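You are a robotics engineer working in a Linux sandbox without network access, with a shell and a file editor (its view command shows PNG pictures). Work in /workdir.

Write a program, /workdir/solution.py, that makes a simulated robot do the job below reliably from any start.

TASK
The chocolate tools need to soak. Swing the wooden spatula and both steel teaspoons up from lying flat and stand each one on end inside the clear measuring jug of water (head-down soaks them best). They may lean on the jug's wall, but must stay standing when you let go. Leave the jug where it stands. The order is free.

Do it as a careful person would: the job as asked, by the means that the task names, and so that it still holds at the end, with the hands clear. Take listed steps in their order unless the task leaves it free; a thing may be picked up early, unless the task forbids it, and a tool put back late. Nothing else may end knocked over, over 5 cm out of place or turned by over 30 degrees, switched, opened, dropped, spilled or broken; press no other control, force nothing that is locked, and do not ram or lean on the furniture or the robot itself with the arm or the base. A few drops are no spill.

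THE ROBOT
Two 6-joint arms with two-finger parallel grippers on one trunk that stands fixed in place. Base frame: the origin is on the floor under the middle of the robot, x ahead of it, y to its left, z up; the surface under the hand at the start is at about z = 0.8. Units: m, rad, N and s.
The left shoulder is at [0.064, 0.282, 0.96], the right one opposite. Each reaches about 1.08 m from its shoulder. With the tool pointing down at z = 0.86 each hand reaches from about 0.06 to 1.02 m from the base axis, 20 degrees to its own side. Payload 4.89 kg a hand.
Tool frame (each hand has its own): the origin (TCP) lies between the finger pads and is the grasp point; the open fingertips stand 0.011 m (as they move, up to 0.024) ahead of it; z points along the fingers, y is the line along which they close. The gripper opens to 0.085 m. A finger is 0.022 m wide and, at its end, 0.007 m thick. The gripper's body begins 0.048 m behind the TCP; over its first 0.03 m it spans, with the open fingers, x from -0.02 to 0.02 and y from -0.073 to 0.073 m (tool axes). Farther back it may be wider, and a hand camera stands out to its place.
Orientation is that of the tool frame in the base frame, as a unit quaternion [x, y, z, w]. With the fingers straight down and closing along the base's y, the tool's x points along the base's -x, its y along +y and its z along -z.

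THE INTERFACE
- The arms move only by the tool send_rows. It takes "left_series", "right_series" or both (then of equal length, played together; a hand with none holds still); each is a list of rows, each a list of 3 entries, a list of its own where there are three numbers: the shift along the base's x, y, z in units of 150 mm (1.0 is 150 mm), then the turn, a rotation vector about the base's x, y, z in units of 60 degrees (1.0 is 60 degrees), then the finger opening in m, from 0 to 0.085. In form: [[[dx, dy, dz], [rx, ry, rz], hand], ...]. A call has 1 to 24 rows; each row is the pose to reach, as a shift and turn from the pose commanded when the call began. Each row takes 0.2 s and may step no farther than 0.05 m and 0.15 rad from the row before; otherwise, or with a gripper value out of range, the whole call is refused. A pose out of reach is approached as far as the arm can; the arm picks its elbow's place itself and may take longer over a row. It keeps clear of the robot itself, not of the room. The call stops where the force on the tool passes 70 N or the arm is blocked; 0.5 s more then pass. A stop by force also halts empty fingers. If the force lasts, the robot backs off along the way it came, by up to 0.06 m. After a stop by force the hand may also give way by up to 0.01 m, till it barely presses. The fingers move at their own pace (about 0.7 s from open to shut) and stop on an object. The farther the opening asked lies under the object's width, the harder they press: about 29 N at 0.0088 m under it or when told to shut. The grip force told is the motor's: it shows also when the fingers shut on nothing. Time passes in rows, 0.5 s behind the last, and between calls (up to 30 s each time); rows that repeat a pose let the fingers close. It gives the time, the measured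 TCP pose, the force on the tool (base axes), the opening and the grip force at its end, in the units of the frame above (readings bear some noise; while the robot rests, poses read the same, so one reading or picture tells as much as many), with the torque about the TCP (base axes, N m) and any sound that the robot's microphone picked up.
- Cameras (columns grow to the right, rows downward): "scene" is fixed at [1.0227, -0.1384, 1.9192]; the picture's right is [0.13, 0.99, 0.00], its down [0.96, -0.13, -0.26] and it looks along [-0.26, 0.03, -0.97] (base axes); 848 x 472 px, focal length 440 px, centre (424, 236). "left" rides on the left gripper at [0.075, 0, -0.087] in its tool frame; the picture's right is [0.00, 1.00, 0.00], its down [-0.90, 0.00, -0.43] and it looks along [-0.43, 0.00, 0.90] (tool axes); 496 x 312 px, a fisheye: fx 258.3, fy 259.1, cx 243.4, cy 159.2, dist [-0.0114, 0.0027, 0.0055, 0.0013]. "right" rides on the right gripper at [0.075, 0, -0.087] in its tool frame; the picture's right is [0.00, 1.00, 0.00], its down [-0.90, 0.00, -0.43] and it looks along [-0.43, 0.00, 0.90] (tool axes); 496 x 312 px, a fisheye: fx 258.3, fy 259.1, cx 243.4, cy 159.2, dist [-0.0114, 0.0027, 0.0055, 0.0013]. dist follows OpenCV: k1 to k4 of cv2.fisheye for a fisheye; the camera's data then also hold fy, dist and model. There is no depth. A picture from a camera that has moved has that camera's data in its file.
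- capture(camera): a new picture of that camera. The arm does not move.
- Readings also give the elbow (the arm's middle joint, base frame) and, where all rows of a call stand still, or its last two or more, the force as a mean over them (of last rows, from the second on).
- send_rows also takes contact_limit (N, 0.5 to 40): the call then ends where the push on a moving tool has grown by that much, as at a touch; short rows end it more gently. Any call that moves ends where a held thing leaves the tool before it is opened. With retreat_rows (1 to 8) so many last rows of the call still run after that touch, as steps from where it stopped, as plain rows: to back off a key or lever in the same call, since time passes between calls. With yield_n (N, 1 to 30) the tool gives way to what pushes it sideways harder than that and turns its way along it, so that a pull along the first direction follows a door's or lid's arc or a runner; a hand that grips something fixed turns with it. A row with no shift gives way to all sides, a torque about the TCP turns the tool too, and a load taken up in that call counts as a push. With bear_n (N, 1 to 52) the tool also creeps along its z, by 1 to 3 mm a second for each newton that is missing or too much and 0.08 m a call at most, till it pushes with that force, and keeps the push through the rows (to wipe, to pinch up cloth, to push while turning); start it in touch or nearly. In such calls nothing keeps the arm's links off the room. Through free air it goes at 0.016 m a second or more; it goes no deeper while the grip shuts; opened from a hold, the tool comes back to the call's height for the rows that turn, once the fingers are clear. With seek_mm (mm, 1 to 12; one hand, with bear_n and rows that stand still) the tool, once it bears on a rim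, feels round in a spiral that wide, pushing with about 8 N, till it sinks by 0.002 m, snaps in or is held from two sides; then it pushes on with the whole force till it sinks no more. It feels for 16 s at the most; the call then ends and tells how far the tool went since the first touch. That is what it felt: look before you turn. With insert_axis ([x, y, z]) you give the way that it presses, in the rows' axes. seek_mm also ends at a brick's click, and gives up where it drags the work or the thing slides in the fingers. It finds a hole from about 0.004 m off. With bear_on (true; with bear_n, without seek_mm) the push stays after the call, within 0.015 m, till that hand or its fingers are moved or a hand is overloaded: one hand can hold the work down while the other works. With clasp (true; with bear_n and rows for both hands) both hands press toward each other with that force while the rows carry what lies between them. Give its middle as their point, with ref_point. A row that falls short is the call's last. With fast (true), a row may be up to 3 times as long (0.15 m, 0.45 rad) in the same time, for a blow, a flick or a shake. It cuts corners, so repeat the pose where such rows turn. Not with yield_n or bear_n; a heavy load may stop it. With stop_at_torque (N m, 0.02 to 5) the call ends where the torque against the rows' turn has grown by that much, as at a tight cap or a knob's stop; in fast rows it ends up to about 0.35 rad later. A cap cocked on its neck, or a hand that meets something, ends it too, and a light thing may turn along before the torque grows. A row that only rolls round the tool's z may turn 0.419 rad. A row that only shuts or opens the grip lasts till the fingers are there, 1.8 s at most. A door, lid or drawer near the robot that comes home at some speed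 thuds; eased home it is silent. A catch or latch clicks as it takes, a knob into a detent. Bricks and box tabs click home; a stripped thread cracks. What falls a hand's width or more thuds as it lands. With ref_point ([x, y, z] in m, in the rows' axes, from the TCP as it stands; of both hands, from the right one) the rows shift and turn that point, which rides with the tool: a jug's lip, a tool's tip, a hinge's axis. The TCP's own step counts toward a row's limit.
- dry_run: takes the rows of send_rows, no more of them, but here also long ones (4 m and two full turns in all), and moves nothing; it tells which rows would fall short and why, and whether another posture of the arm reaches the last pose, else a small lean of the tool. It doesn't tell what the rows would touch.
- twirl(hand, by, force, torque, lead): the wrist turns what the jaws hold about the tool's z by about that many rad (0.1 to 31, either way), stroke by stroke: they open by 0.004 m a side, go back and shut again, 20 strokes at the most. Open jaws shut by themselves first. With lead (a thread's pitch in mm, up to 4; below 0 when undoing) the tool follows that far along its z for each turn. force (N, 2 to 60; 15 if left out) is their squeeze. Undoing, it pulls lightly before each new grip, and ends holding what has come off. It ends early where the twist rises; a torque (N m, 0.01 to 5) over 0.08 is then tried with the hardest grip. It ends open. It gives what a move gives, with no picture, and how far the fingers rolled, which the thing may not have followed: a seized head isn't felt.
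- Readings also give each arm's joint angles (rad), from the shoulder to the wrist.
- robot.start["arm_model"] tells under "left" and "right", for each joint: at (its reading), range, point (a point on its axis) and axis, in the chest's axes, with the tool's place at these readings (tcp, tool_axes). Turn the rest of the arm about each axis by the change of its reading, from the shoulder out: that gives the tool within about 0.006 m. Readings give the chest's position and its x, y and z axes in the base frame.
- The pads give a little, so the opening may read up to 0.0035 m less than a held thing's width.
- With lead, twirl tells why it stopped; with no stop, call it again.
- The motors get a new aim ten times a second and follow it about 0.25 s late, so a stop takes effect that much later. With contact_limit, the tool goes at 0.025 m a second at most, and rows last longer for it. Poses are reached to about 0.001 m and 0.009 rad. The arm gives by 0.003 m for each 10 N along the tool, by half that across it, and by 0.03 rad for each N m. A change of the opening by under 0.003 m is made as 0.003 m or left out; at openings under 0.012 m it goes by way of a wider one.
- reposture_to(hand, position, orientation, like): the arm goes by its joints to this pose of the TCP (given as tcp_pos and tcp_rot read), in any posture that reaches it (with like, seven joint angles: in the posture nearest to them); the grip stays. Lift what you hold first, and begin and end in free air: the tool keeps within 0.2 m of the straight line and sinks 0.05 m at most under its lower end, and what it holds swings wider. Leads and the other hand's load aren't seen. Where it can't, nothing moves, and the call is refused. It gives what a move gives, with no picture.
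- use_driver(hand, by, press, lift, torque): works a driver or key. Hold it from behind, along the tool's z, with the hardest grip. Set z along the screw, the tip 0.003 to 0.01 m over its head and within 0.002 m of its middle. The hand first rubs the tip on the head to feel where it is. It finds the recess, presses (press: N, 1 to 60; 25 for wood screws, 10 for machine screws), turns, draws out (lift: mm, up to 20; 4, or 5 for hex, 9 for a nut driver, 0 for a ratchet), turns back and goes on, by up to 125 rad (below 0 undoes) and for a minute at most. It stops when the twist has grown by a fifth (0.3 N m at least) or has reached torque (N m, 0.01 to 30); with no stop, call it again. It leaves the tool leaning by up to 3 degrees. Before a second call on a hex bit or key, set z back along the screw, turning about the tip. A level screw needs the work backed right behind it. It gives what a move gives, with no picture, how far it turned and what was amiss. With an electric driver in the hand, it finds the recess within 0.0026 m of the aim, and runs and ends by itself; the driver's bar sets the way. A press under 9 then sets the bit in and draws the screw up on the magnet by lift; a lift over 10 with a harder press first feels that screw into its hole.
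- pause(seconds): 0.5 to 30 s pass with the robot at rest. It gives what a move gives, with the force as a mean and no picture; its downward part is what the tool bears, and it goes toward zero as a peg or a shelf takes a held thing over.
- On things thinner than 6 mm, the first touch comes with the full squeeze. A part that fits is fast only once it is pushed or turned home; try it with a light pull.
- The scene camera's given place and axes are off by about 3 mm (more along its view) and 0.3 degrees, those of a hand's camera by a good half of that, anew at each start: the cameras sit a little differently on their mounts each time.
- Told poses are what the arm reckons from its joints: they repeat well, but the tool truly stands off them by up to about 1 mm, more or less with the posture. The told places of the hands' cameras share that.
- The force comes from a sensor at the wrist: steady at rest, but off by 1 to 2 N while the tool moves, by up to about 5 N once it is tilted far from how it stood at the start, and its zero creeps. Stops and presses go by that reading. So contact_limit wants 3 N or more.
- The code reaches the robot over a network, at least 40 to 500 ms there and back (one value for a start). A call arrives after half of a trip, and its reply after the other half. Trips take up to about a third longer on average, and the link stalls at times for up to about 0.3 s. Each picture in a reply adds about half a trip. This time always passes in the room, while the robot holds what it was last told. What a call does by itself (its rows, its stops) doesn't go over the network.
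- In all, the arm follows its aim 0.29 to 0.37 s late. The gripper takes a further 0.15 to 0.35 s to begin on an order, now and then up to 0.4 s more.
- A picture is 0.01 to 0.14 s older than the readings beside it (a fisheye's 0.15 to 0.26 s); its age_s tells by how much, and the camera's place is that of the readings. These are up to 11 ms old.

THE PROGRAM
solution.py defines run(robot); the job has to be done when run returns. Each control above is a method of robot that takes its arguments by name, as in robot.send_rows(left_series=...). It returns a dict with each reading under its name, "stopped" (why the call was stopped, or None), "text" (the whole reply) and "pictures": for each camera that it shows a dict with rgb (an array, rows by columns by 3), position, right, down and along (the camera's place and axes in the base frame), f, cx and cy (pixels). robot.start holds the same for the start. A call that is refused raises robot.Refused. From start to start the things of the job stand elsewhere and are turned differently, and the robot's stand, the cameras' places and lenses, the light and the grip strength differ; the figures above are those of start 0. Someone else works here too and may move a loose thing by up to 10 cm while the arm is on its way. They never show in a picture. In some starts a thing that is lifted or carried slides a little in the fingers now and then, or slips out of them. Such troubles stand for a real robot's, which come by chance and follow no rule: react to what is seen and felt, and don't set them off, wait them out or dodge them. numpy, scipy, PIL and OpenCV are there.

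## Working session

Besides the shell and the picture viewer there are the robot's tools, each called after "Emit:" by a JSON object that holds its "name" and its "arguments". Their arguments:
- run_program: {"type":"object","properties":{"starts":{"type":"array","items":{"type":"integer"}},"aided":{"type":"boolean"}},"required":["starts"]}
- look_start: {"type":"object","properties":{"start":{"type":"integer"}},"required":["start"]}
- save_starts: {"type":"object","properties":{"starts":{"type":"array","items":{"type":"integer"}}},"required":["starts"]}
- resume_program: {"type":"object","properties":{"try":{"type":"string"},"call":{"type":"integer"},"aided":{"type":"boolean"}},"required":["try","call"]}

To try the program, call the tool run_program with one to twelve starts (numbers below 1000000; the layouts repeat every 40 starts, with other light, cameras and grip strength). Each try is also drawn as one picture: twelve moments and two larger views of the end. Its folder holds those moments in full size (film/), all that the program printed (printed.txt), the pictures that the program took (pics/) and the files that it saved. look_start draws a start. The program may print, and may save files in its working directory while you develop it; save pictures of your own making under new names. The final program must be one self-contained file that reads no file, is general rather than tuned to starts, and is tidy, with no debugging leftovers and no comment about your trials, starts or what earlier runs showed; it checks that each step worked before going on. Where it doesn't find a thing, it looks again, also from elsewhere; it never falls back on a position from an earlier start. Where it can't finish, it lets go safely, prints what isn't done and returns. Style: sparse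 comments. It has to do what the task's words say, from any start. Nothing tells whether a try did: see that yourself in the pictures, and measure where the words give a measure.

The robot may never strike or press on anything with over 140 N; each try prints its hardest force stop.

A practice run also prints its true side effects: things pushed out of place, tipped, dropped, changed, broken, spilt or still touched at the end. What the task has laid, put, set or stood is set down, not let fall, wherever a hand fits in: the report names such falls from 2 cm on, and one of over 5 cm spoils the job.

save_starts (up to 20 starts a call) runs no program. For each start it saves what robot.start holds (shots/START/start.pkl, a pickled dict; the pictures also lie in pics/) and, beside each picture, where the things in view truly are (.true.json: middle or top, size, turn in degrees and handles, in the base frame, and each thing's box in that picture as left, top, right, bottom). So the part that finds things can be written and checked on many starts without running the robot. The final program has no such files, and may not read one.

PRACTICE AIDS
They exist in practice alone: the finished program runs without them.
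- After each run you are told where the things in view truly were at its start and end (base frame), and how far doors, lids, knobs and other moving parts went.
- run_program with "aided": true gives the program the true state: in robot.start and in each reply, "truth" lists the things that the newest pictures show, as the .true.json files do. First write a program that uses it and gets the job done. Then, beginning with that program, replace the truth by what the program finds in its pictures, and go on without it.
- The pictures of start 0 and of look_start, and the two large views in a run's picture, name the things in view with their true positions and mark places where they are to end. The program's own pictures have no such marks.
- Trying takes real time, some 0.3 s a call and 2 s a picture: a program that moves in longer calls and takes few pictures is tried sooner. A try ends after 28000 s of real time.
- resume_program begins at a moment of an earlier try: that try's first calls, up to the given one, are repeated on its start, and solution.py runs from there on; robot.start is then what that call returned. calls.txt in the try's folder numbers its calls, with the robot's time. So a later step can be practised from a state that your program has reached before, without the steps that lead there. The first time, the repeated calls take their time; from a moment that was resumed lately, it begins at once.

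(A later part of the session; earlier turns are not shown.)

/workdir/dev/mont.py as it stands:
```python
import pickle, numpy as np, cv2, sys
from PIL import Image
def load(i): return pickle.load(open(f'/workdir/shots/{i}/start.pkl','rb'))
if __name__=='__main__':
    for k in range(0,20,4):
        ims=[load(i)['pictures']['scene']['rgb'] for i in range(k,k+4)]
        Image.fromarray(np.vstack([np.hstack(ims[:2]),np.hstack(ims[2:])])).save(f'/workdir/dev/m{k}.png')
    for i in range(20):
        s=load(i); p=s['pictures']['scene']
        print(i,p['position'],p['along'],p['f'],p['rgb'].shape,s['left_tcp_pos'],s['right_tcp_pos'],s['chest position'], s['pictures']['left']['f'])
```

View /workdir/dev/m0.png

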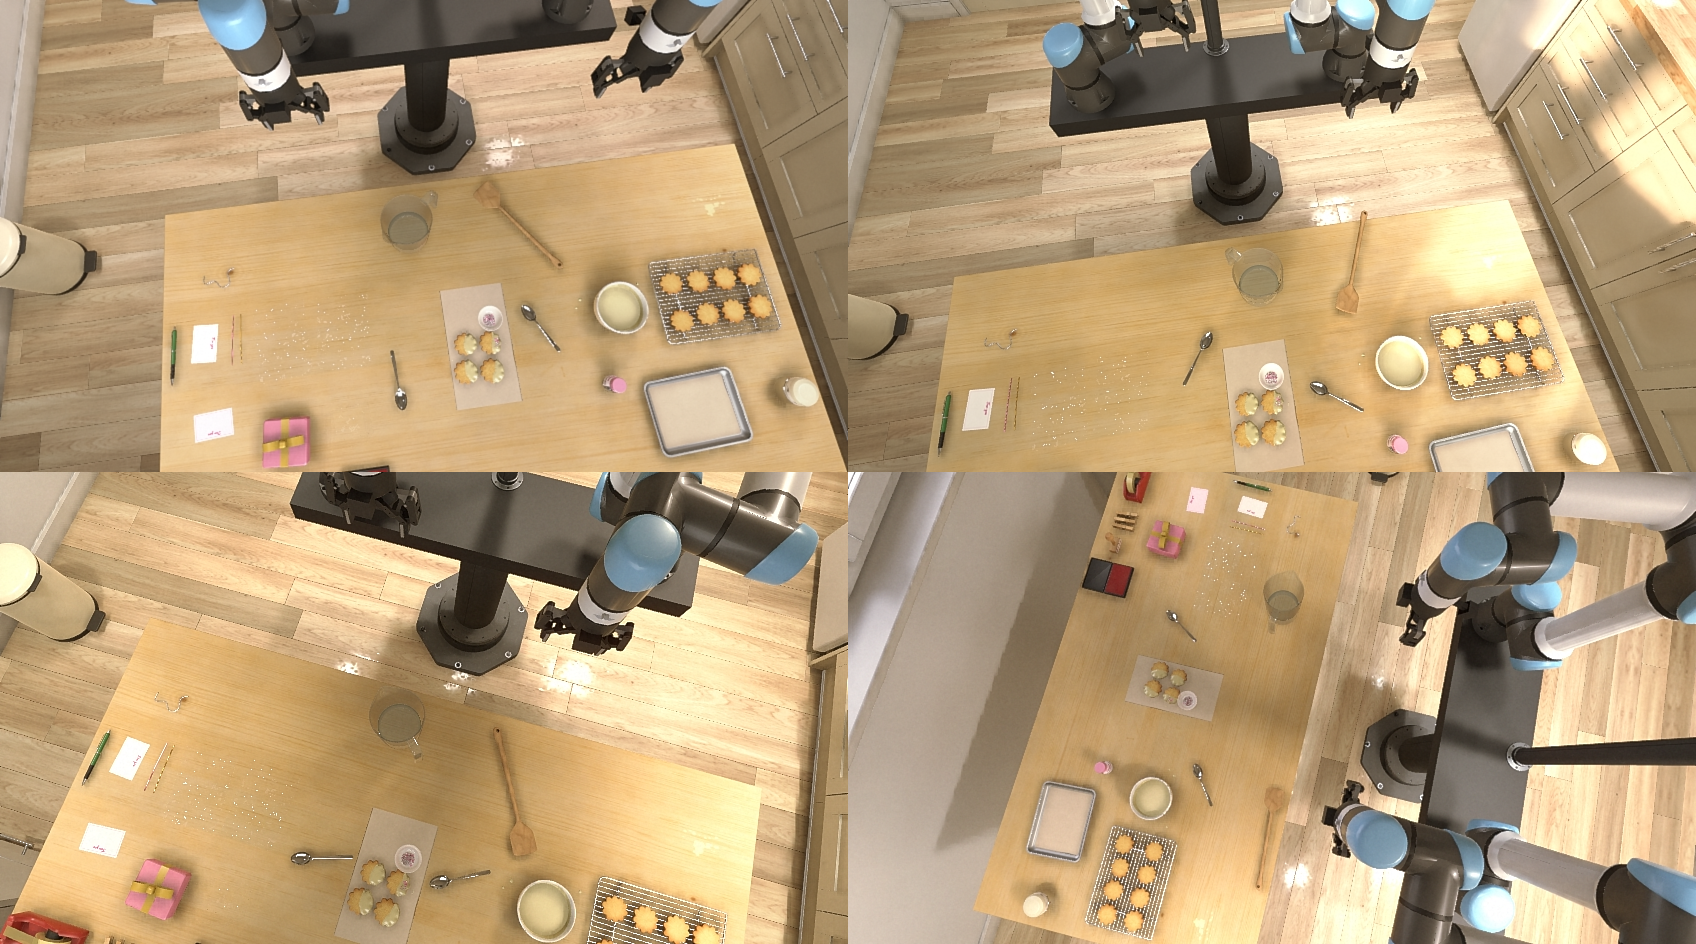

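View /workdir/dev/m4.png

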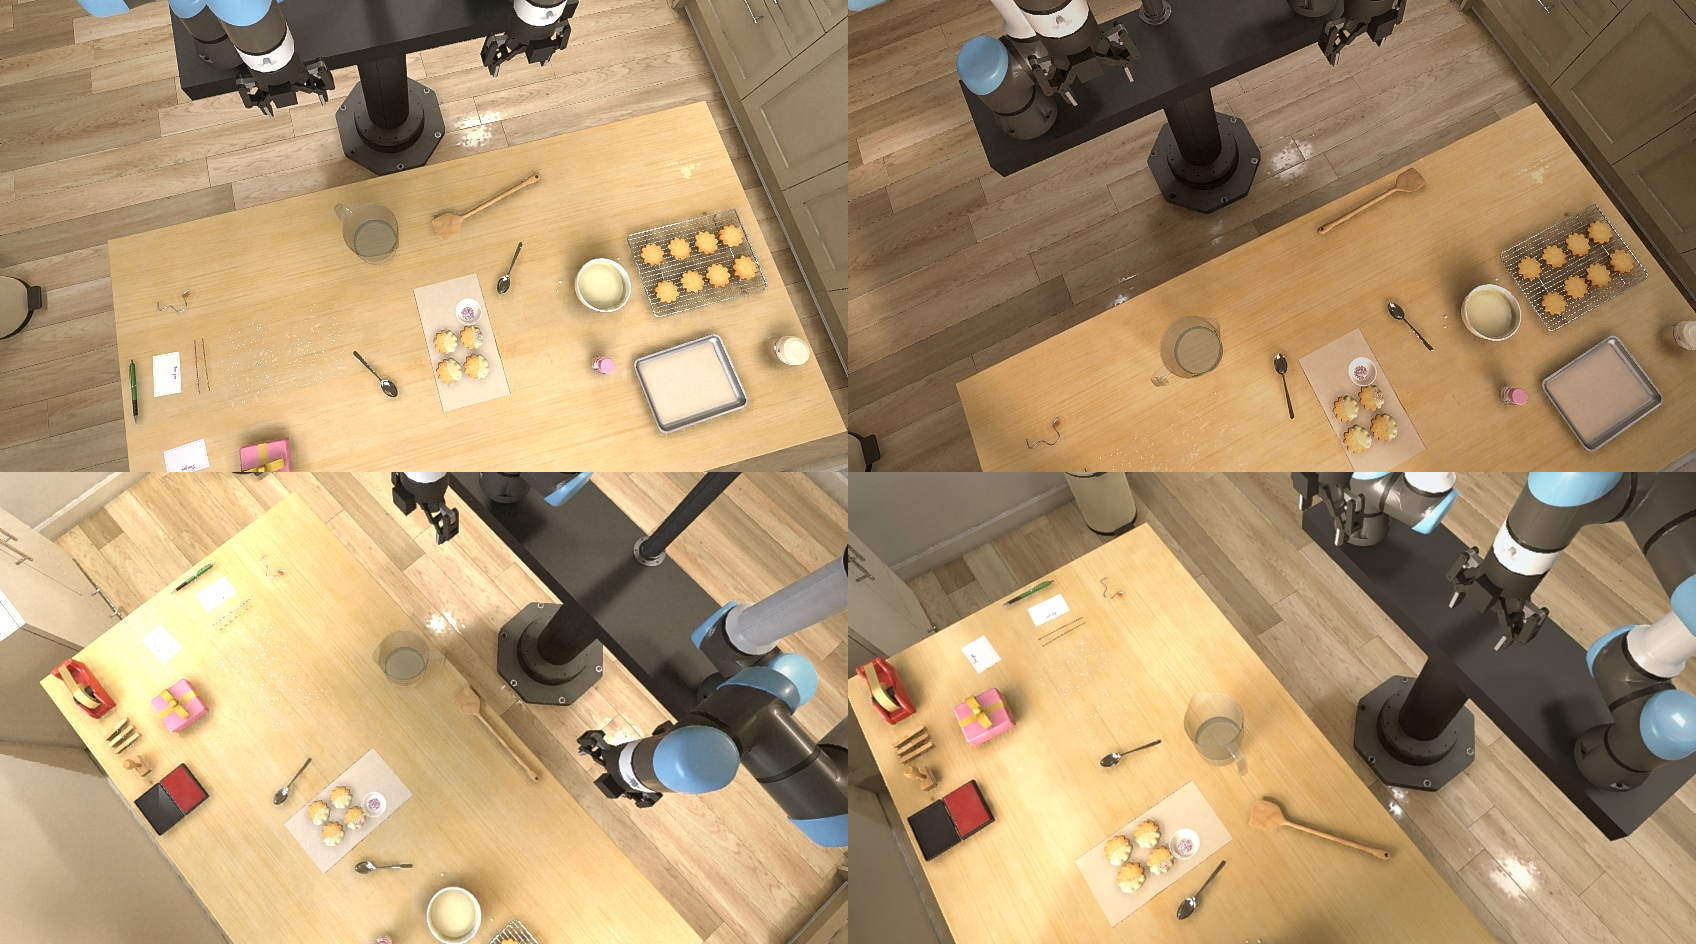

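View /workdir/dev/m8.png

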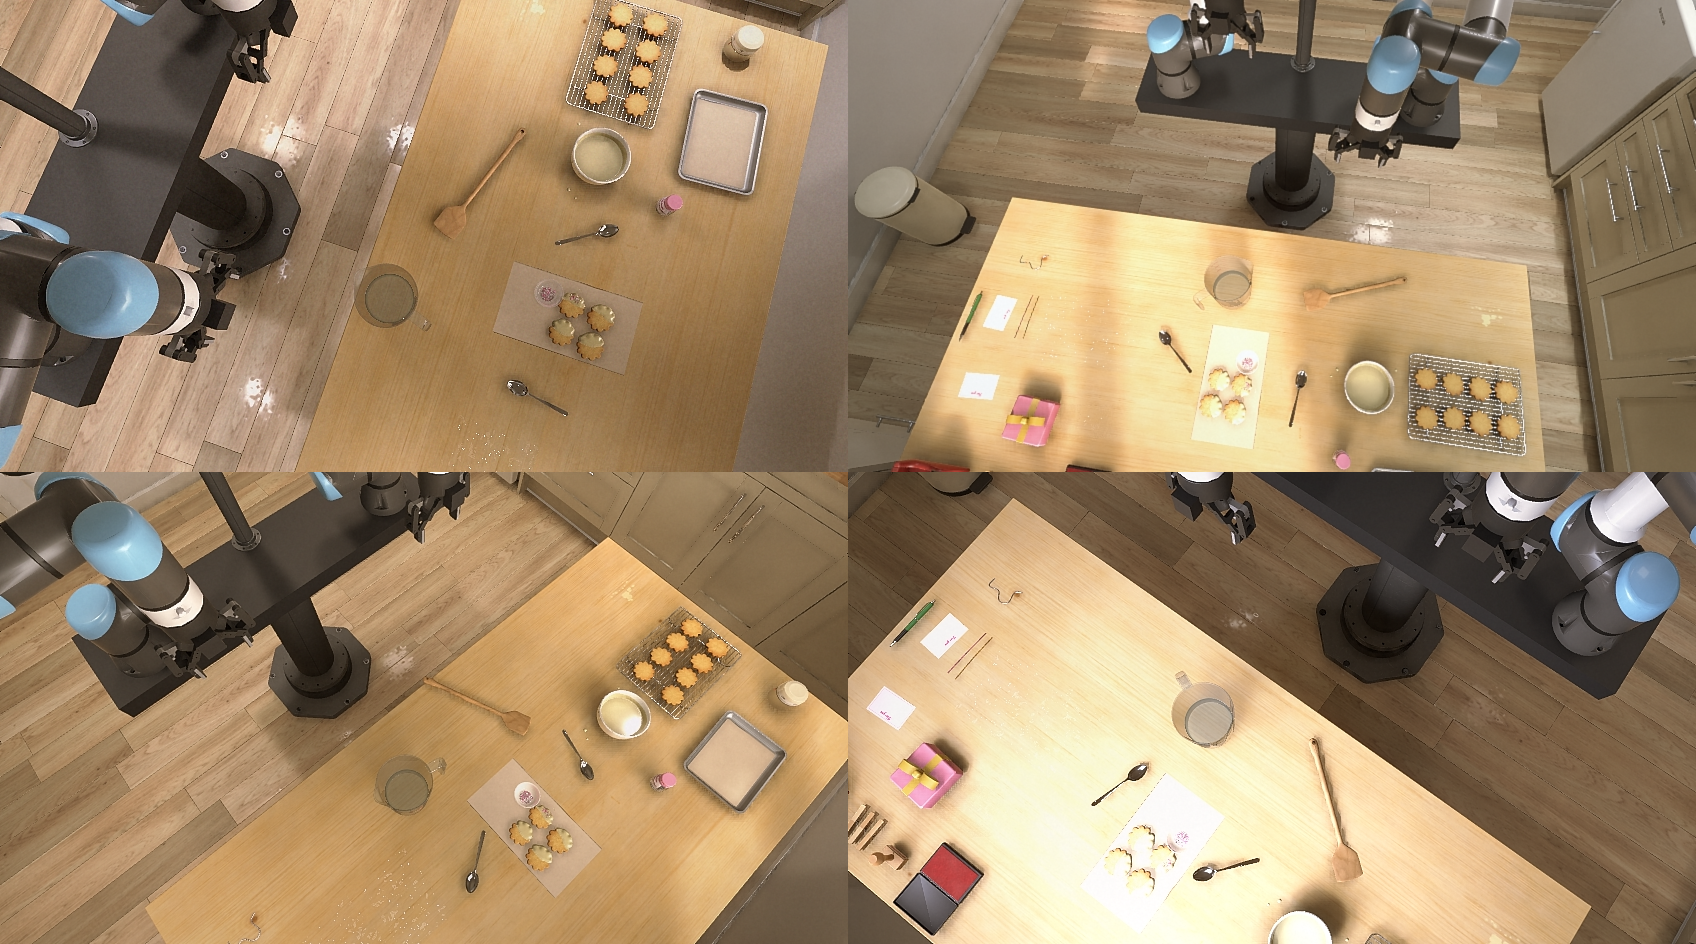

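```bash
cd /workdir; cat > dev/zoom.py <<'E'
import json, numpy as np, cv2
from PIL import Image
from mont import load
rows=[]
for name,sz in (('measuring jug',110),('teaspoon',80),('wooden spatula',170)):
    r=[]
    for i in (7,8,11,14,18):
        im=load(i)['pictures']['scene']['rgb']
        t=[x for x in json.load(open(f'/workdir/shots/{i}/pics/000_scene.true.json'))['things'] if x['name']==name][0]
        b=t['box']; cx,cy=(b[0]+b[2])/2,(b[1]+b[3])/2
        c=cv2.getRectSubPix(im,(sz,sz),(int(cx)+.5,int(cy)+.5))
        r.append(cv2.resize(c,(380,380),interpolation=cv2.INTER_CUBIC))
    rows.append(np.hstack(r))
Image.fromarray(np.vstack(rows)).save('/workdir/dev/z.png')
E
cd dev; python3 zoom.py
```

```text
(no output)
```

View /workdir/dev/z.png

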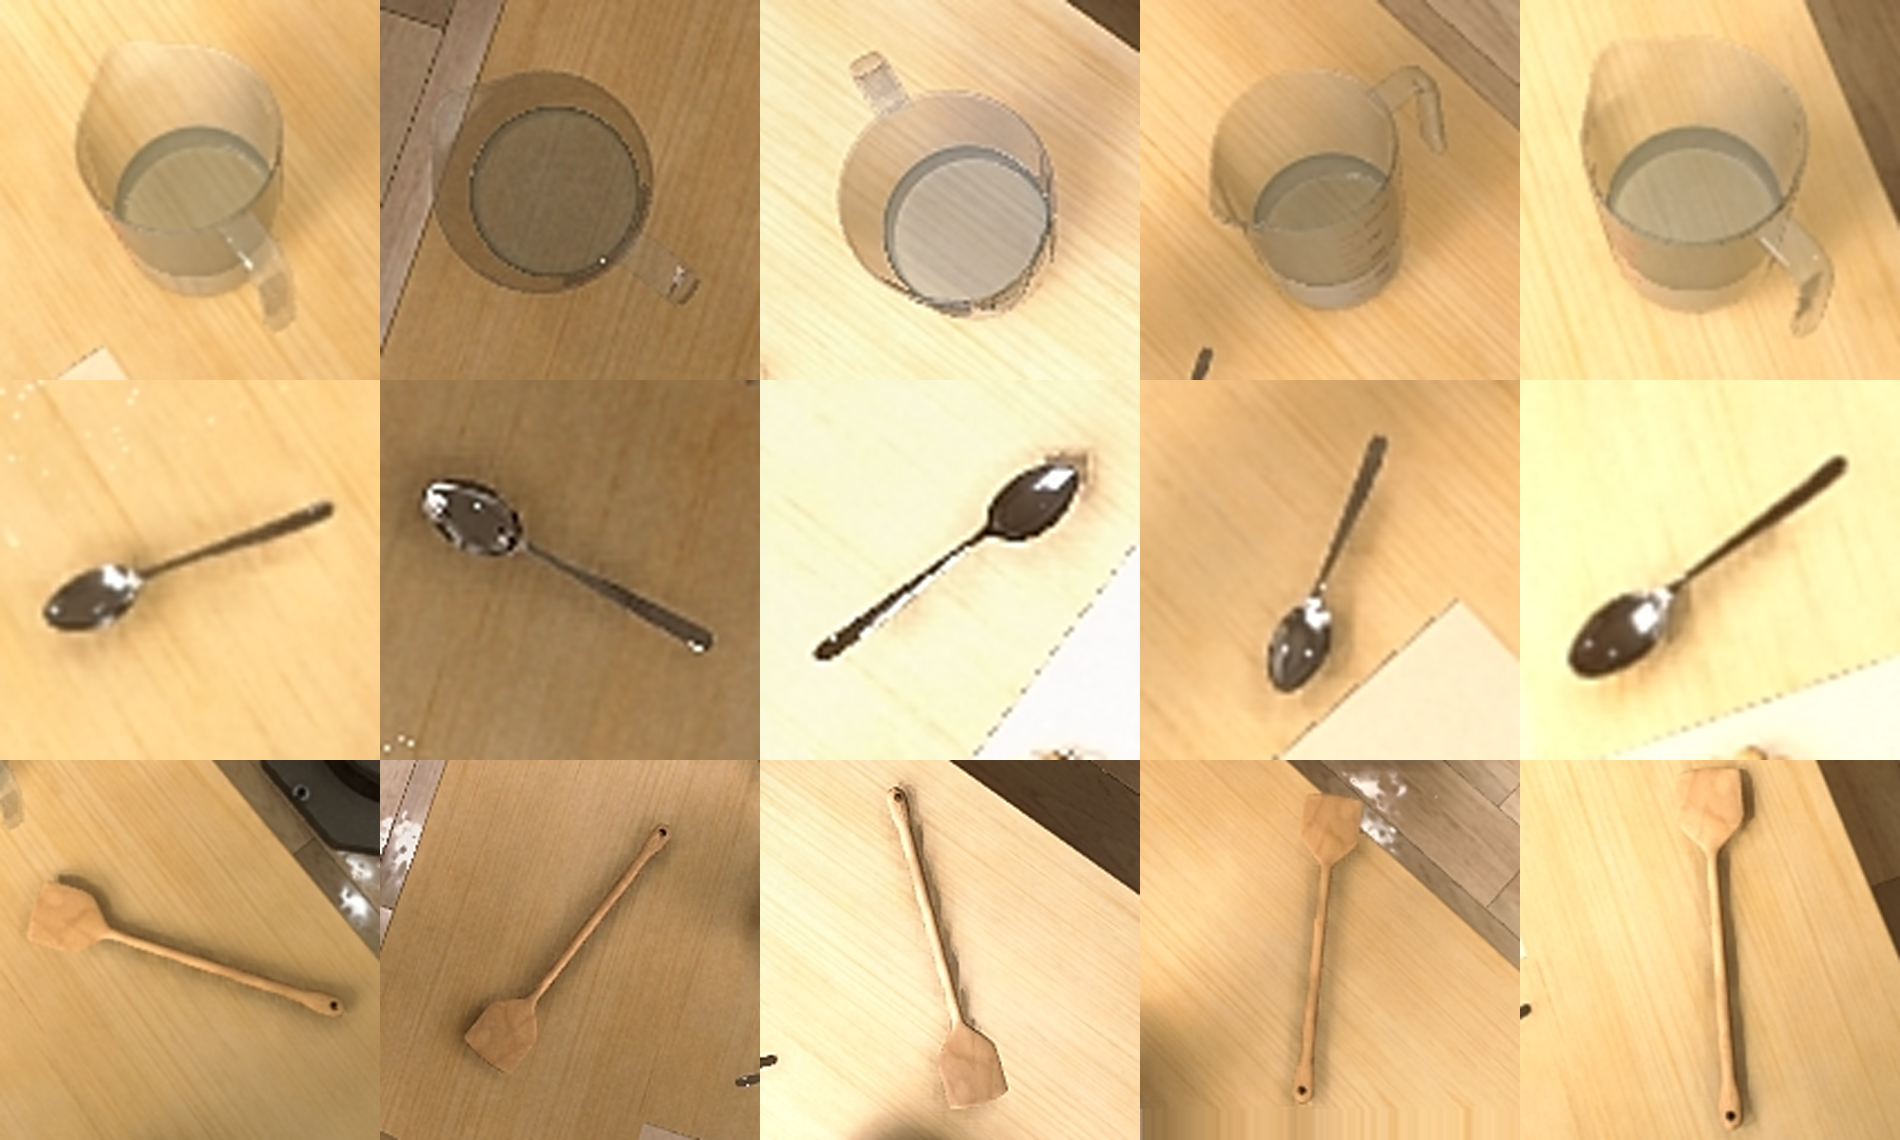

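```bash
cd /workdir; cat > dev/kin.py <<'E'
import numpy as np
from scipy.spatial.transform import Rotation as Rot, Slerp
UP=np.array([0,0,1.])
def tool_rot(yaw, tilt=0.0):
    # camera side (tool x) toward yaw; fingers lean toward yaw by tilt
    u=np.array([np.cos(yaw),np.sin(yaw),0]); z=np.sin(tilt)*u-np.cos(tilt)*UP; x=np.cos(tilt)*u+np.sin(tilt)*UP
    return np.column_stack([x,np.cross(z,x),z])
def fk_model(m,q,chest):
    R=np.eye(3); t=np.zeros(3)
    for a,p,d in zip(np.array(m['axis']),np.array(m['point']),np.array(q)-m['at']):
        if not a.any(): continue
        r=Rot.from_rotvec(a/np.linalg.norm(a)*d).as_matrix()
        t=t+R@(p-r@p); R=R@r
    return R@m['tcp']+t+chest, R@np.array(m['tool_axes']).T
def ik(side,p,R):
    s=1 if side=='left' else -1
    z=R[:,2]; w=p-0.2422*z-np.array([0.06,0.42*s,0.96])
    phi=np.arctan2(w[1],w[0])+s*np.arcsin(0.134/np.hypot(w[0],w[1]))
    er=np.array([np.cos(phi),np.sin(phi),0]); en=np.array([-np.sin(phi),np.cos(phi),0])
    l=np.cross(z,en); l/=np.linalg.norm(l)
    v=w-0.1*l; r,h=v@er,v[2]
    c=(r*r+h*h-.425**2-.392**2)/(2*.425*.392)
    if c>1: return None
    q3=np.arccos(c); q1=np.arctan2(r,h)-np.arctan2(.392*np.sin(q3),.425+.392*c)
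    q4=q1+q3+np.arctan2(l[2],l@er)
    q5=np.arccos(-s*(z@en))
    q6=-s*np.arctan2(np.cross(l,-R[:,0])@z,-l@R[:,0])
    return np.array([-s*phi,q1,0,q3,q4,q5,q6])
if __name__=='__main__':
    from mont import load
    st=load(0); rng=np.random.default_rng(0)
    for side in('left','right'):
        m=st['arm_model'][side]
        for k in range(4):
            q=np.array(m['at'])+rng.uniform(-.6,.6,7); q[2]=0
            p,R=fk_model(m,q,np.array(st['chest position']))
            print(side,np.round(q,3),np.round(ik(side,p,R)-q,3))
E
cd dev; python3 kin.py
cat > /workdir/solution.py <<'E'
import numpy as np, time, pickle
from PIL import Image
from scipy.spatial.transform import Rotation as Rot
UP=np.array([0,0,1.])
def tool_rot(yaw, tilt=0.0):
    u=np.array([np.cos(yaw),np.sin(yaw),0]); z=np.sin(tilt)*u-np.cos(tilt)*UP; x=np.cos(tilt)*u+np.sin(tilt)*UP
    return np.column_stack([x,np.cross(z,x),z])
def run(robot):
    st={'r':robot.start}
    print([a for a in dir(robot) if not a.startswith('_')])
    print(robot.start.get('truth'))
    def go(side,p,R,g,**kw):
        while True:
            r=st['r']; p0=np.array(r[side+'_tcp_pos']); R0=Rot.from_quat(r[side+'_tcp_rot'])
            d=np.array(p)-p0; w=(Rot.from_matrix(R)*R0.inv()).as_rotvec()
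            n=int(max(1,np.ceil(np.linalg.norm(d)/.04),np.ceil(np.linalg.norm(w)/.13)))
            rows=[[(d*k/n/.15).tolist(),(w*k/n/(np.pi/3)).tolist(),g] for k in range(1,min(n,24)+1)]
            t=time.time(); st['r']=robot.send_rows(**{side+'_series':rows},**kw)
            print('----',n,round(time.time()-t,2),list(st['r'].get('pictures',{})),st['r']['text'])
            if n<=24: return
    def cap(c,name):
        t=time.time(); r=robot.capture(camera=c); print('cap',round(time.time()-t,2),list(r),r['text'])
        pickle.dump(r['pictures'][c],open(name+'.pkl','wb'))
    print(robot.dry_run(left_series=[[[4,0,-2],[0,0,0],0.03]]))
    print(robot.dry_run(left_series=[[[1,0,-1],[0,0,0],0.03]]))
    go('right',[0.72,-0.144,1.10],tool_rot(np.pi),.085); cap('right','jugtop')
    go('right',[0.60,-0.40,1.10],tool_rot(np.pi),.085)
    go('left',[0.74,0.145,1.0],tool_rot(np.pi),.085); cap('left','spat')
    go('left',[0.96,0.149,0.90],tool_rot(np.pi,-.5),.085); cap('left','spoon')
    go('left',[0.80,0.30,1.0],tool_rot(np.pi,-.5),.085)
    go('right',[0.80,-0.40,1.0],tool_rot(np.pi,0),.085)
    go('right',[0.80,-0.40,0.84],tool_rot(np.pi,0),.03)
    go('right',[0.80,-0.40,0.81],tool_rot(np.pi,0),.03,contact_limit=4)
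    print(robot.pause(seconds=.5)['text'])
    st['r']=robot.pause(seconds=.5)
    go('right',[0.80,-0.40,1.0],tool_rot(np.pi,0),.0)
    go('right',[0.80,-0.40,1.0],tool_rot(np.pi/2+.4,0),.0)
    go('right',[0.90,-0.30,1.0],tool_rot(.4,1.0),.085)
    go('right',[0.97,-0.32,0.87],tool_rot(.8,1.0),.085); cap('right','spoonside')
    go('right',[0.7,-0.4,1.1],tool_rot(.8,.5),.085)
E
```

```text
left [ 0.135 -0.209  0.     0.871  1.894  2.066  0.099] [ 0. -0.  0.  0. -0.  0.  0.]
left [ 0.246  0.119  0.     1.831  0.921  2.    -0.588] [ 0.  0.  0. -0. -0. -0.  0.]
left [ 0.246 -0.322  0.     1.501  1.277  1.478 -0.595] [-0. -0.  0. -0. -0. -0. -0.]
left [-0.481  0.272  0.     1.59   1.378  2.167  0.548] [-0. -0.  0. -0. -0.  0. -0.]
right [ 0.14   0.207  0.     1.343  1.067  1.837 -0.052] [-0.    -0.     0.    -0.    -0.001 -0.     0.   ]
right [-0.311  0.01   0.     1.997  1.334  1.657 -0.297] [-0. -0.  0. -0. -0. -0. -0.]
right [ 0.03  -0.168  0.     1.945  1.177  1.719 -0.582] [-0. -0.  0. -0. -0. -0.  0.]
right [ 0.316  0.371  0.     1.928  0.975  1.374 -0.503] [-0. -0.  0. -0. -0. -0. -0.]
```

Emit:
{"name": "run_program", "arguments": {"starts": [0], "aided": true}}

```text
start 0: the program ran to its end; ended at 35 s after 21 calls; force stops 0; side effects: none; picture: runs/002_start0/film.png
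truly, at the start (base frame, m): stirring spoon middle [1.002, 0.149, 0.807], turned -149.0 degrees; measuring jug middle [0.713, -0.133, 0.872], turned 130.0 degrees; teaspoon middle [1.075, -0.215, 0.807], turned 5.0 degrees; wooden spatula middle [0.738, 0.145, 0.806], turned -144.0 degrees
truly, at the end (base frame, m): stirring spoon middle [1.002, 0.149, 0.807], turned -149.0 degrees; measuring jug middle [0.713, -0.133, 0.872], turned 130.0 degrees; teaspoon middle [1.075, -0.215, 0.807], turned 5.0 degrees; wooden spatula middle [0.738, 0.145, 0.806], turned -144.0 degrees; hardened drop of chocolate middle [0.945, 0.262, 0.801], turned -90.0 degrees; white bowl of melted chocolate middle [0.98, 0.335, 0.831], turned -90.0 degrees; hardened drop of chocolate middle [0.925, 0.415, 0.801], turned -90.0 degrees; plain cookie middle [0.938, 0.485, 0.825], turned 104.0 degrees; plain cookie middle [0.941, 0.553, 0.825], turned 108.0 degrees; plain cookie middle [1.029, 0.487, 0.825], turned -97.0 degrees; small glass bowl of sprinkles middle [0.963, 0.027, 0.815], turned -90.0 degrees; lid middle [1.15, 0.285, 0.857], turned -80.0 degrees; plain cookie middle [1.021, 0.554, 0.825], turned -180.0 degrees; wire cooling rack middle [0.98, 0.585, 0.81], turned -90.0 degrees; bent silver twist tie middle [0.777, -0.637, 0.801]; flat clear gift bag middle [0.942, -0.335, 0.801], its own corners [[0.859, -0.266, 0.802], [0.852, -0.395, 0.803], [1.031, -0.405, 0.801], [1.038, -0.275, 0.801]], 100% lying open
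1.0]]
---- 14 6.12 [] time: 30.1
left_tcp_pos: [0.8, 0.3, 0.9999]
left_tcp_rot: [0.0, 0.968, 0.001, 0.25]
left_wrist_force: [0.7, 0.2, 1.1]
left_ft_torque: [0.01, 0.18, 0.05]
left_finger_gap: 0.0851
left_gripper_force: 0.1
left_joint angles: [-0.021, 0.449, 0.0, 1.599, 2.552, 1.562, -0.019]
left_elbow: [0.2442, 0.417, 1.343]
right_tcp_pos: [0.9001, -0.2997, 0.9998]
right_tcp_rot: [0.859, 0.172, 0.473, -0.096]
right_wrist_force: [-2.0, -0.2, -3.0]
right_ft_torque: [0.23, -0.45, -0.05]
right_finger_gap: 0.0851
right_gripper_force: 0.1
right_joint angles: [-0.145, 0.688, 0.0, 1.543, 3.164, 1.117, 2.833]
right_elbow: [0.3281, -0.4519, 1.2892]
right joints allow a turn about the tool's z of: [0.175, -5.76]
chest position: [-0.0001, -0.0, 0.96]
chest axes: [[1.0, 0.0, 0.0], [0.0, 1.0, 0.0], [0.0, 0.0, 1.0]]
---- 4 3.09 [] time: 31.9
left_tcp_pos: [0.8001, 0.2998, 0.9999]
left_tcp_rot: [0.0, 0.968, 0.001, 0.25]
left_wrist_force: [0.8, -0.8, 0.9]
left_ft_torque: [0.14, 0.17, 0.12]
left_finger_gap: 0.0851
left_gripper_force: 0.0
left_joint angles: [-0.021, 0.449, 0.0, 1.599, 2.552, 1.562, -0.019]
left_elbow: [0.2442, 0.417, 1.343]
right_tcp_pos: [0.9697, -0.3197, 0.8703]
right_tcp_rot: [0.808, 0.344, 0.44, -0.186]
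right_wrist_force: [-2.2, 0.6, -3.6]
right_ft_torque: [0.33, -0.42, -0.22]
right_finger_gap: 0.0851
right_gripper_force: 0.1
right_joint angles: [-0.234, 1.038, 0.0, 1.178, 2.883, 0.764, 2.396]
right_elbow: [0.418, -0.498, 1.1759]
right joints allow a turn about the tool's z of: [0.524, -5.411]
chest position: [0.0, -0.0, 0.96]
chest axes: [[1.0, 0.0, -0.0001], [0.0, 1.0, 0.0], [0.0001, 0.0, 1.0]]
cap 1.3 ['stopped', 'text', 'taken', 'truth', 'pictures'] taken
---- 10 3.39 [] time: 35.2
left_tcp_pos: [0.8, 0.2998, 1.0]
left_tcp_rot: [0.0, 0.968, 0.001, 0.25]
left_wrist_force: [0.2, -0.4, 0.7]
left_ft_torque: [0.1, 0.08, 0.1]
left_finger_gap: 0.0851
left_gripper_force: 0.1
left_joint angles: [-0.021, 0.449, 0.0, 1.599, 2.552, 1.562, -0.019]
left_elbow: [0.2442, 0.417, 1.343]
right_tcp_pos: [0.7005, -0.4, 1.0996]
right_tcp_rot: [0.893, 0.374, 0.23, -0.096]
right_wrist_force: [-1.4, 1.2, -2.1]
right_ft_torque: [0.0, -0.24, -0.12]
right_finger_gap: 0.0851
right_gripper_force: 0.0
right_joint angles: [-0.353, 0.159, 0.0, 1.646, 2.03, 1.117, 2.047]
right_elbow: [0.125, -0.437, 1.38]
right joints allow a turn about the tool's z of: [0.873, -5.061]
chest position: [-0.0002, -0.0, 0.96]
chest axes: [[1.0, -0.0001, 0.0001], [0.0001, 1.0, 0.0], [-0.0001, 0.0, 1.0]]
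```

```bash
cd /workdir/runs/002_start0; ls -R . | head -50; cat calls.txt | cut -c1-200; grep -v -e chest -e elbow -e '^left_' printed.txt | cut -c1-400 | head -130 | grep -v -e 'joint' -e 'rot:' -e torque -e gripper_force | head -90
```

```text
.:
calls.txt
film
film.png
jugtop.pkl
pics
printed.txt
solution.py
spat.pkl
spoon.pkl
spoonside.pkl

./film:
00_0s.png
01_6s.png
02_6s.png
03_11s.png
04_17s.png
05_17s.png
06_23s.png
07_23s.png
08_30s.png
09_35s.png
10_35s.png
11_35s.png

./pics:
000_left.json
000_left.png
000_right.json
000_right.png
000_scene.json
000_scene.png
004_right.json
004_right.png
008_left.json
008_left.png
010_left.json
010_left.png
025_right.json
025_right.png
1 0.2 s dry_run
2 0.4 s dry_run
3 2.7 s send_rows
4 2.9 s capture
5 5.5 s send_rows
6 7.8 s send_rows
7 8.0 s capture
8 10.4 s send_rows
9 10.6 s capture
10 13.2 s send_rows
11 15.5 s send_rows
12 17.2 s send_rows
13 19.1 s send_rows
14 20.3 s pause
15 21.5 s pause
16 23.4 s send_rows
17 26.3 s send_rows
18 30.1 s send_rows
19 31.9 s send_rows
20 32.1 s capture
21 35.2 s send_rows
['Refused', 'start']
[{'name': 'stirring spoon', 'centre': [1.002, 0.149, 0.807], 'size': [0.14, 0.029, 0.014], 'yaw': -149.0, 'tilt': 0, 'foot_top_z': [0.8, 0.814], 'handles': [[1.019, 0.159, 0.807]]}, {'name': 'measuring jug', 'centre': [0.713, -0.133, 0.872], 'size': [0.173, 0.12, 0.145], 'yaw': 130.0, 'tilt': 0, 'foot_top_z': [0.8, 0.945], 'handles': [[0.661, -0.071, 0.88]]}, {'name': 'teaspoon', 'centre': [1.075,
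{'stopped': None, 'text': 'every row is in reach', 'every row is in reach': '', 'truth': [{'name': 'stirring spoon', 'centre': [1.002, 0.149, 0.807], 'size': [0.14, 0.029, 0.014], 'yaw': -149.0, 'tilt': 0, 'foot_top_z': [0.8, 0.814], 'handles': [[1.019, 0.159, 0.807]]}, {'name': 'measuring jug', 'centre': [0.713, -0.133, 0.872], 'size': [0.173, 0.12, 0.145], 'yaw': 130.0, 'tilt': 0, 'foot_top_z': 
---- 7 3.44 [] time: 2.7
right_tcp_pos: [0.72, -0.1441, 1.1001]
right_wrist_force: [-0.1, 0.8, 0.0]
right_finger_gap: 0.0851
cap 1.13 ['stopped', 'text', 'taken', 'truth', 'pictures'] taken
---- 8 3.95 [] time: 5.5
right_tcp_pos: [0.6, -0.3997, 1.1002]
right_wrist_force: [-0.7, 0.7, 0.2]
right_finger_gap: 0.0851
---- 7 3.68 [] time: 7.8
right_tcp_pos: [0.6, -0.3998, 1.1001]
right_wrist_force: [-0.5, 1.0, -0.6]
right_finger_gap: 0.0851
cap 1.07 ['stopped', 'text', 'taken', 'truth', 'pictures'] taken
---- 7 2.73 [] time: 10.4
right_tcp_pos: [0.5999, -0.3995, 1.1002]
right_wrist_force: [0.0, 0.3, -0.6]
right_finger_gap: 0.0851
cap 0.95 ['stopped', 'text', 'taken', 'truth', 'pictures'] taken
---- 7 3.44 [] time: 13.2
right_tcp_pos: [0.6, -0.3994, 1.1001]
right_wrist_force: [-0.2, 0.8, -0.4]
right_finger_gap: 0.0851
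---- 6 2.43 [] time: 15.5
right_tcp_pos: [0.8001, -0.4007, 0.9994]
right_wrist_force: [-0.7, 0.6, -0.3]
right_finger_gap: 0.0851
---- 4 2.08 [] time: 17.2
right_tcp_pos: [0.8002, -0.3997, 0.8404]
right_wrist_force: [-0.1, 1.4, 0.3]
right_finger_gap: 0.0297
---- 1 2.52 [] time: 19.1
right_tcp_pos: [0.7999, -0.3997, 0.8243]
right_wrist_force: [-0.7, 0.5, 1.1]
right_finger_gap: 0.0297
stopped in row 1 (right hand): the force on the tool changed by as much as was asked; the commanded pose now lies on the row's line, as far along as the tool got
time: 20.3
right_tcp_pos: [0.7999, -0.3997, 0.8243]
right_wrist_force: [-0.4, 0.6, 0.7]
right_mean force: [-0.41, 0.54, 0.6]
right_finger_gap: 0.0297
---- 5 2.85 [] time: 23.4
right_tcp_pos: [0.7997, -0.4008, 1.0]
right_wrist_force: [0.0, 0.6, 0.6]
right_finger_gap: 0.0
---- 10 5.53 [] time: 26.3
right_tcp_pos: [0.7999, -0.3998, 1.0]
right_wrist_force: [-0.5, 0.5, 0.4]
right_finger_gap: 0.0
---- 14 6.12 [] time: 30.1
right_tcp_pos: [0.9001, -0.2997, 0.9998]
right_wrist_force: [-2.0, -0.2, -3.0]
right_finger_gap: 0.0851
---- 4 3.09 [] time: 31.9
right_tcp_pos: [0.9697, -0.3197, 0.8703]
right_wrist_force: [-2.2, 0.6, -3.6]
right_finger_gap: 0.0851
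cap 1.3 ['stopped', 'text', 'taken', 'truth', 'pictures'] taken
---- 10 3.39 [] time: 35.2
right_tcp_pos: [0.7005, -0.4, 1.0996]
right_wrist_force: [-1.4, 1.2, -2.1]
```

```bash
cd /workdir/runs/002_start0; python3 -c "
import pickle,cv2,numpy as np,glob
from PIL import Image
ims=[cv2.resize(pickle.load(open(glob.glob('**/'+n+'.pkl',recursive=True)[0],'rb'))['rgb'],None,fx=1.8,fy=1.8,interpolation=cv2.INTER_CUBIC) for n in ('jugtop','spat','spoon','spoonside')]
Image.fromarray(np.vstack([np.hstack(ims[:2]),np.hstack(ims[2:])])).save('/workdir/dev/z.png')"
```

```text
(no output)
```

View /workdir/dev/z.png

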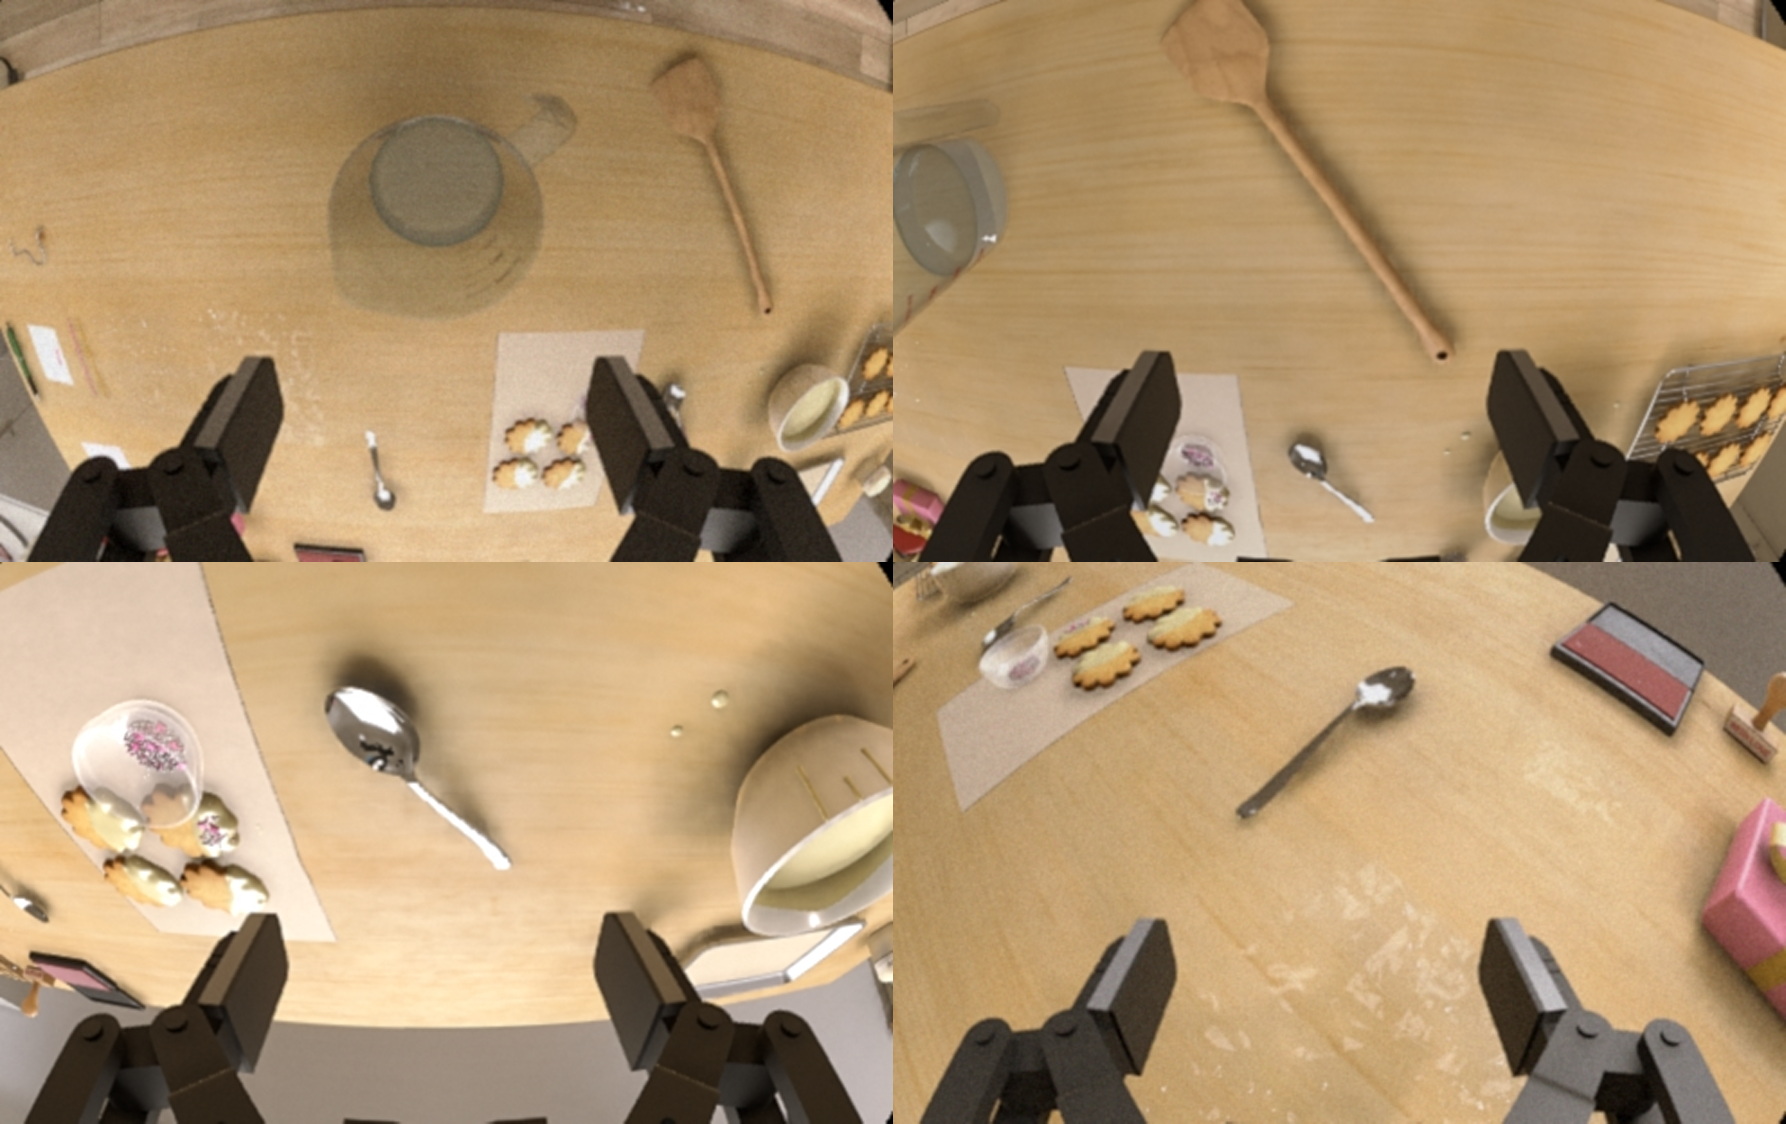

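```bash
cd /workdir; cat > solution.py <<'E'
import numpy as np, time, pickle
from scipy.spatial.transform import Rotation as Rot
UP=np.array([0,0,1.])
def tool_rot(yaw, tilt=0.0):
    u=np.array([np.cos(yaw),np.sin(yaw),0]); z=np.sin(tilt)*u-np.cos(tilt)*UP; x=np.cos(tilt)*u+np.sin(tilt)*UP
    return np.column_stack([x,np.cross(z,x),z])
def ik(side,p,R):
    s=1 if side=='left' else -1
    z=R[:,2]; w=p-0.2422*z-np.array([0.06,0.42*s,0.96])
    phi=np.arctan2(w[1],w[0])+s*np.arcsin(0.134/np.hypot(w[0],w[1]))
    er=np.array([np.cos(phi),np.sin(phi),0]); en=np.array([-np.sin(phi),np.cos(phi),0])
    l=np.cross(z,en); l/=np.linalg.norm(l)
    v=w-0.1*l; r,h=v@er,v[2]
    c=(r*r+h*h-.425**2-.392**2)/(2*.425*.392)
    q3=np.arccos(c); q1=np.arctan2(r,h)-np.arctan2(.392*np.sin(q3),.425+.392*c)
    q4=q1+q3+np.arctan2(l[2],l@er)
    q5=np.arccos(-s*(z@en))
    q6=-s*np.arctan2(np.cross(l,-R[:,0])@z,-l@R[:,0])
    return np.array([-s*phi,q1,0,q3,q4,q5,q6])
def fk_model(m,q,chest=np.array([0,0,.96])):
    R=np.eye(3); t=np.zeros(3)
    for a,p,d in zip(np.array(m['axis']),np.array(m['point']),np.array(q)-m['at']):
        if not a.any(): continue
        r=Rot.from_rotvec(a/np.linalg.norm(a)*d).as_matrix()
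        t=t+R@(p-r@p); R=R@r
    return R@m['tcp']+t+chest, R@np.array(m['tool_axes']).T
def run(robot):
    st={'r':robot.start}
    def pose(side): return np.array(st['r'][side+'_tcp_pos']),Rot.from_quat(st['r'][side+'_tcp_rot'])
    def send(side,poses,g,**kw):
        for i in range(0,len(poses),20):
            p0,R0=pose(side)
            rows=[[((p-p0)/.15).tolist(),((Rot.from_matrix(R)*R0.inv()).as_rotvec()/(np.pi/3)).tolist(),g] for p,R in poses[i:i+20]]
            r=st['r']=robot.send_rows(**{side+'_series':rows},**kw)
        print(side,r['time'],r[side+'_tcp_pos'],np.round(poses[-1][0],4),r[side+'_wrist_force'],r[side+'_finger_gap'],r[side+'_gripper_force'],r['stopped'])
    def jgo(side,p,R,g):
        q0=np.array(st['r'][side+'_joint angles']); q1=ik(side,np.array(p),R); print(q1.round(2))
        m=robot.start['arm_model'][side]
        n=int(np.abs(q1-q0).sum()/.1)+2
        send(side,[fk_model(m,q0+(q1-q0)*k/n) for k in range(1,n)]+[(np.array(p),R)],g)
    def lin(side,p,g,step=.03,**kw):
        p0,R0=pose(side); n=int(np.linalg.norm(p-p0)/step)+1
        send(side,[(p0+(p-p0)*k/n,R0.as_matrix()) for k in range(1,n+1)],g,**kw)
    def cap(c,name):
        r=robot.capture(camera=c); pickle.dump((r['pictures'][c],st['r']),open(name+'.pkl','wb'))
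        print([(t['name'],t['centre'],t['yaw'],t['tilt'],t['size']) for t in r['truth'] if 'spoon' in t['name']])
    c=np.array([1.075,-.215,.8]); y=np.radians(5); u=np.array([np.cos(y),np.sin(y),0])
    R=tool_rot(np.radians(-12),np.radians(45))
    corner=c-.05*u; p=corner-R@np.array([-.011,0,.024])
    jgo('right',p+.1*UP,R,.03); cap('right','a')
    lin('right',p+.015*UP,.03)
    lin('right',p-.005*UP,.03,contact_limit=4)
    p1=pose('right')[0]+.0005*UP
    lin('right',p1,.03)
    lin('right',p1,0.); cap('right','b')
    lin('right',p1+.08*UP,0.,step=.02); cap('right','c')
    jgo('right',[.75,-.32,1.12],tool_rot(np.radians(-12),np.radians(45)),0.)
    jgo('left',[.70,.1,1.10],tool_rot(np.radians(90),np.radians(-60)),.085)
    jgo('left',[.76,-.14,1.09],tool_rot(np.radians(90),np.radians(-65)),.085); cap('left','d')
    jgo('left',[.70,-.04,1.11],tool_rot(np.radians(90),np.radians(-65)),.085); cap('left','e')
    jgo('left',[.6,.3,1.16],tool_rot(np.pi),.085)
    Rj=tool_rot(np.pi+.3,np.radians(-45))
    pj=np.array([.722,-.144,.807+.12])-Rj@np.array([-.005,0,.018])
    jgo('right',pj+.17*UP,Rj,0.); cap('right','f'); cap('scene','g')
    lin('right',pj+.02*UP,0.)
    lin('right',pj-.005*UP,0.,contact_limit=4); cap('scene','h')
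    lin('right',pose('right')[0],.02); cap('scene','i')
    lin('right',pose('right')[0]+.1*UP,.02)
    jgo('right',[.76,-.144,1.10],tool_rot(np.pi),.085); cap('right','j')
E
```

```text
(no output)
```

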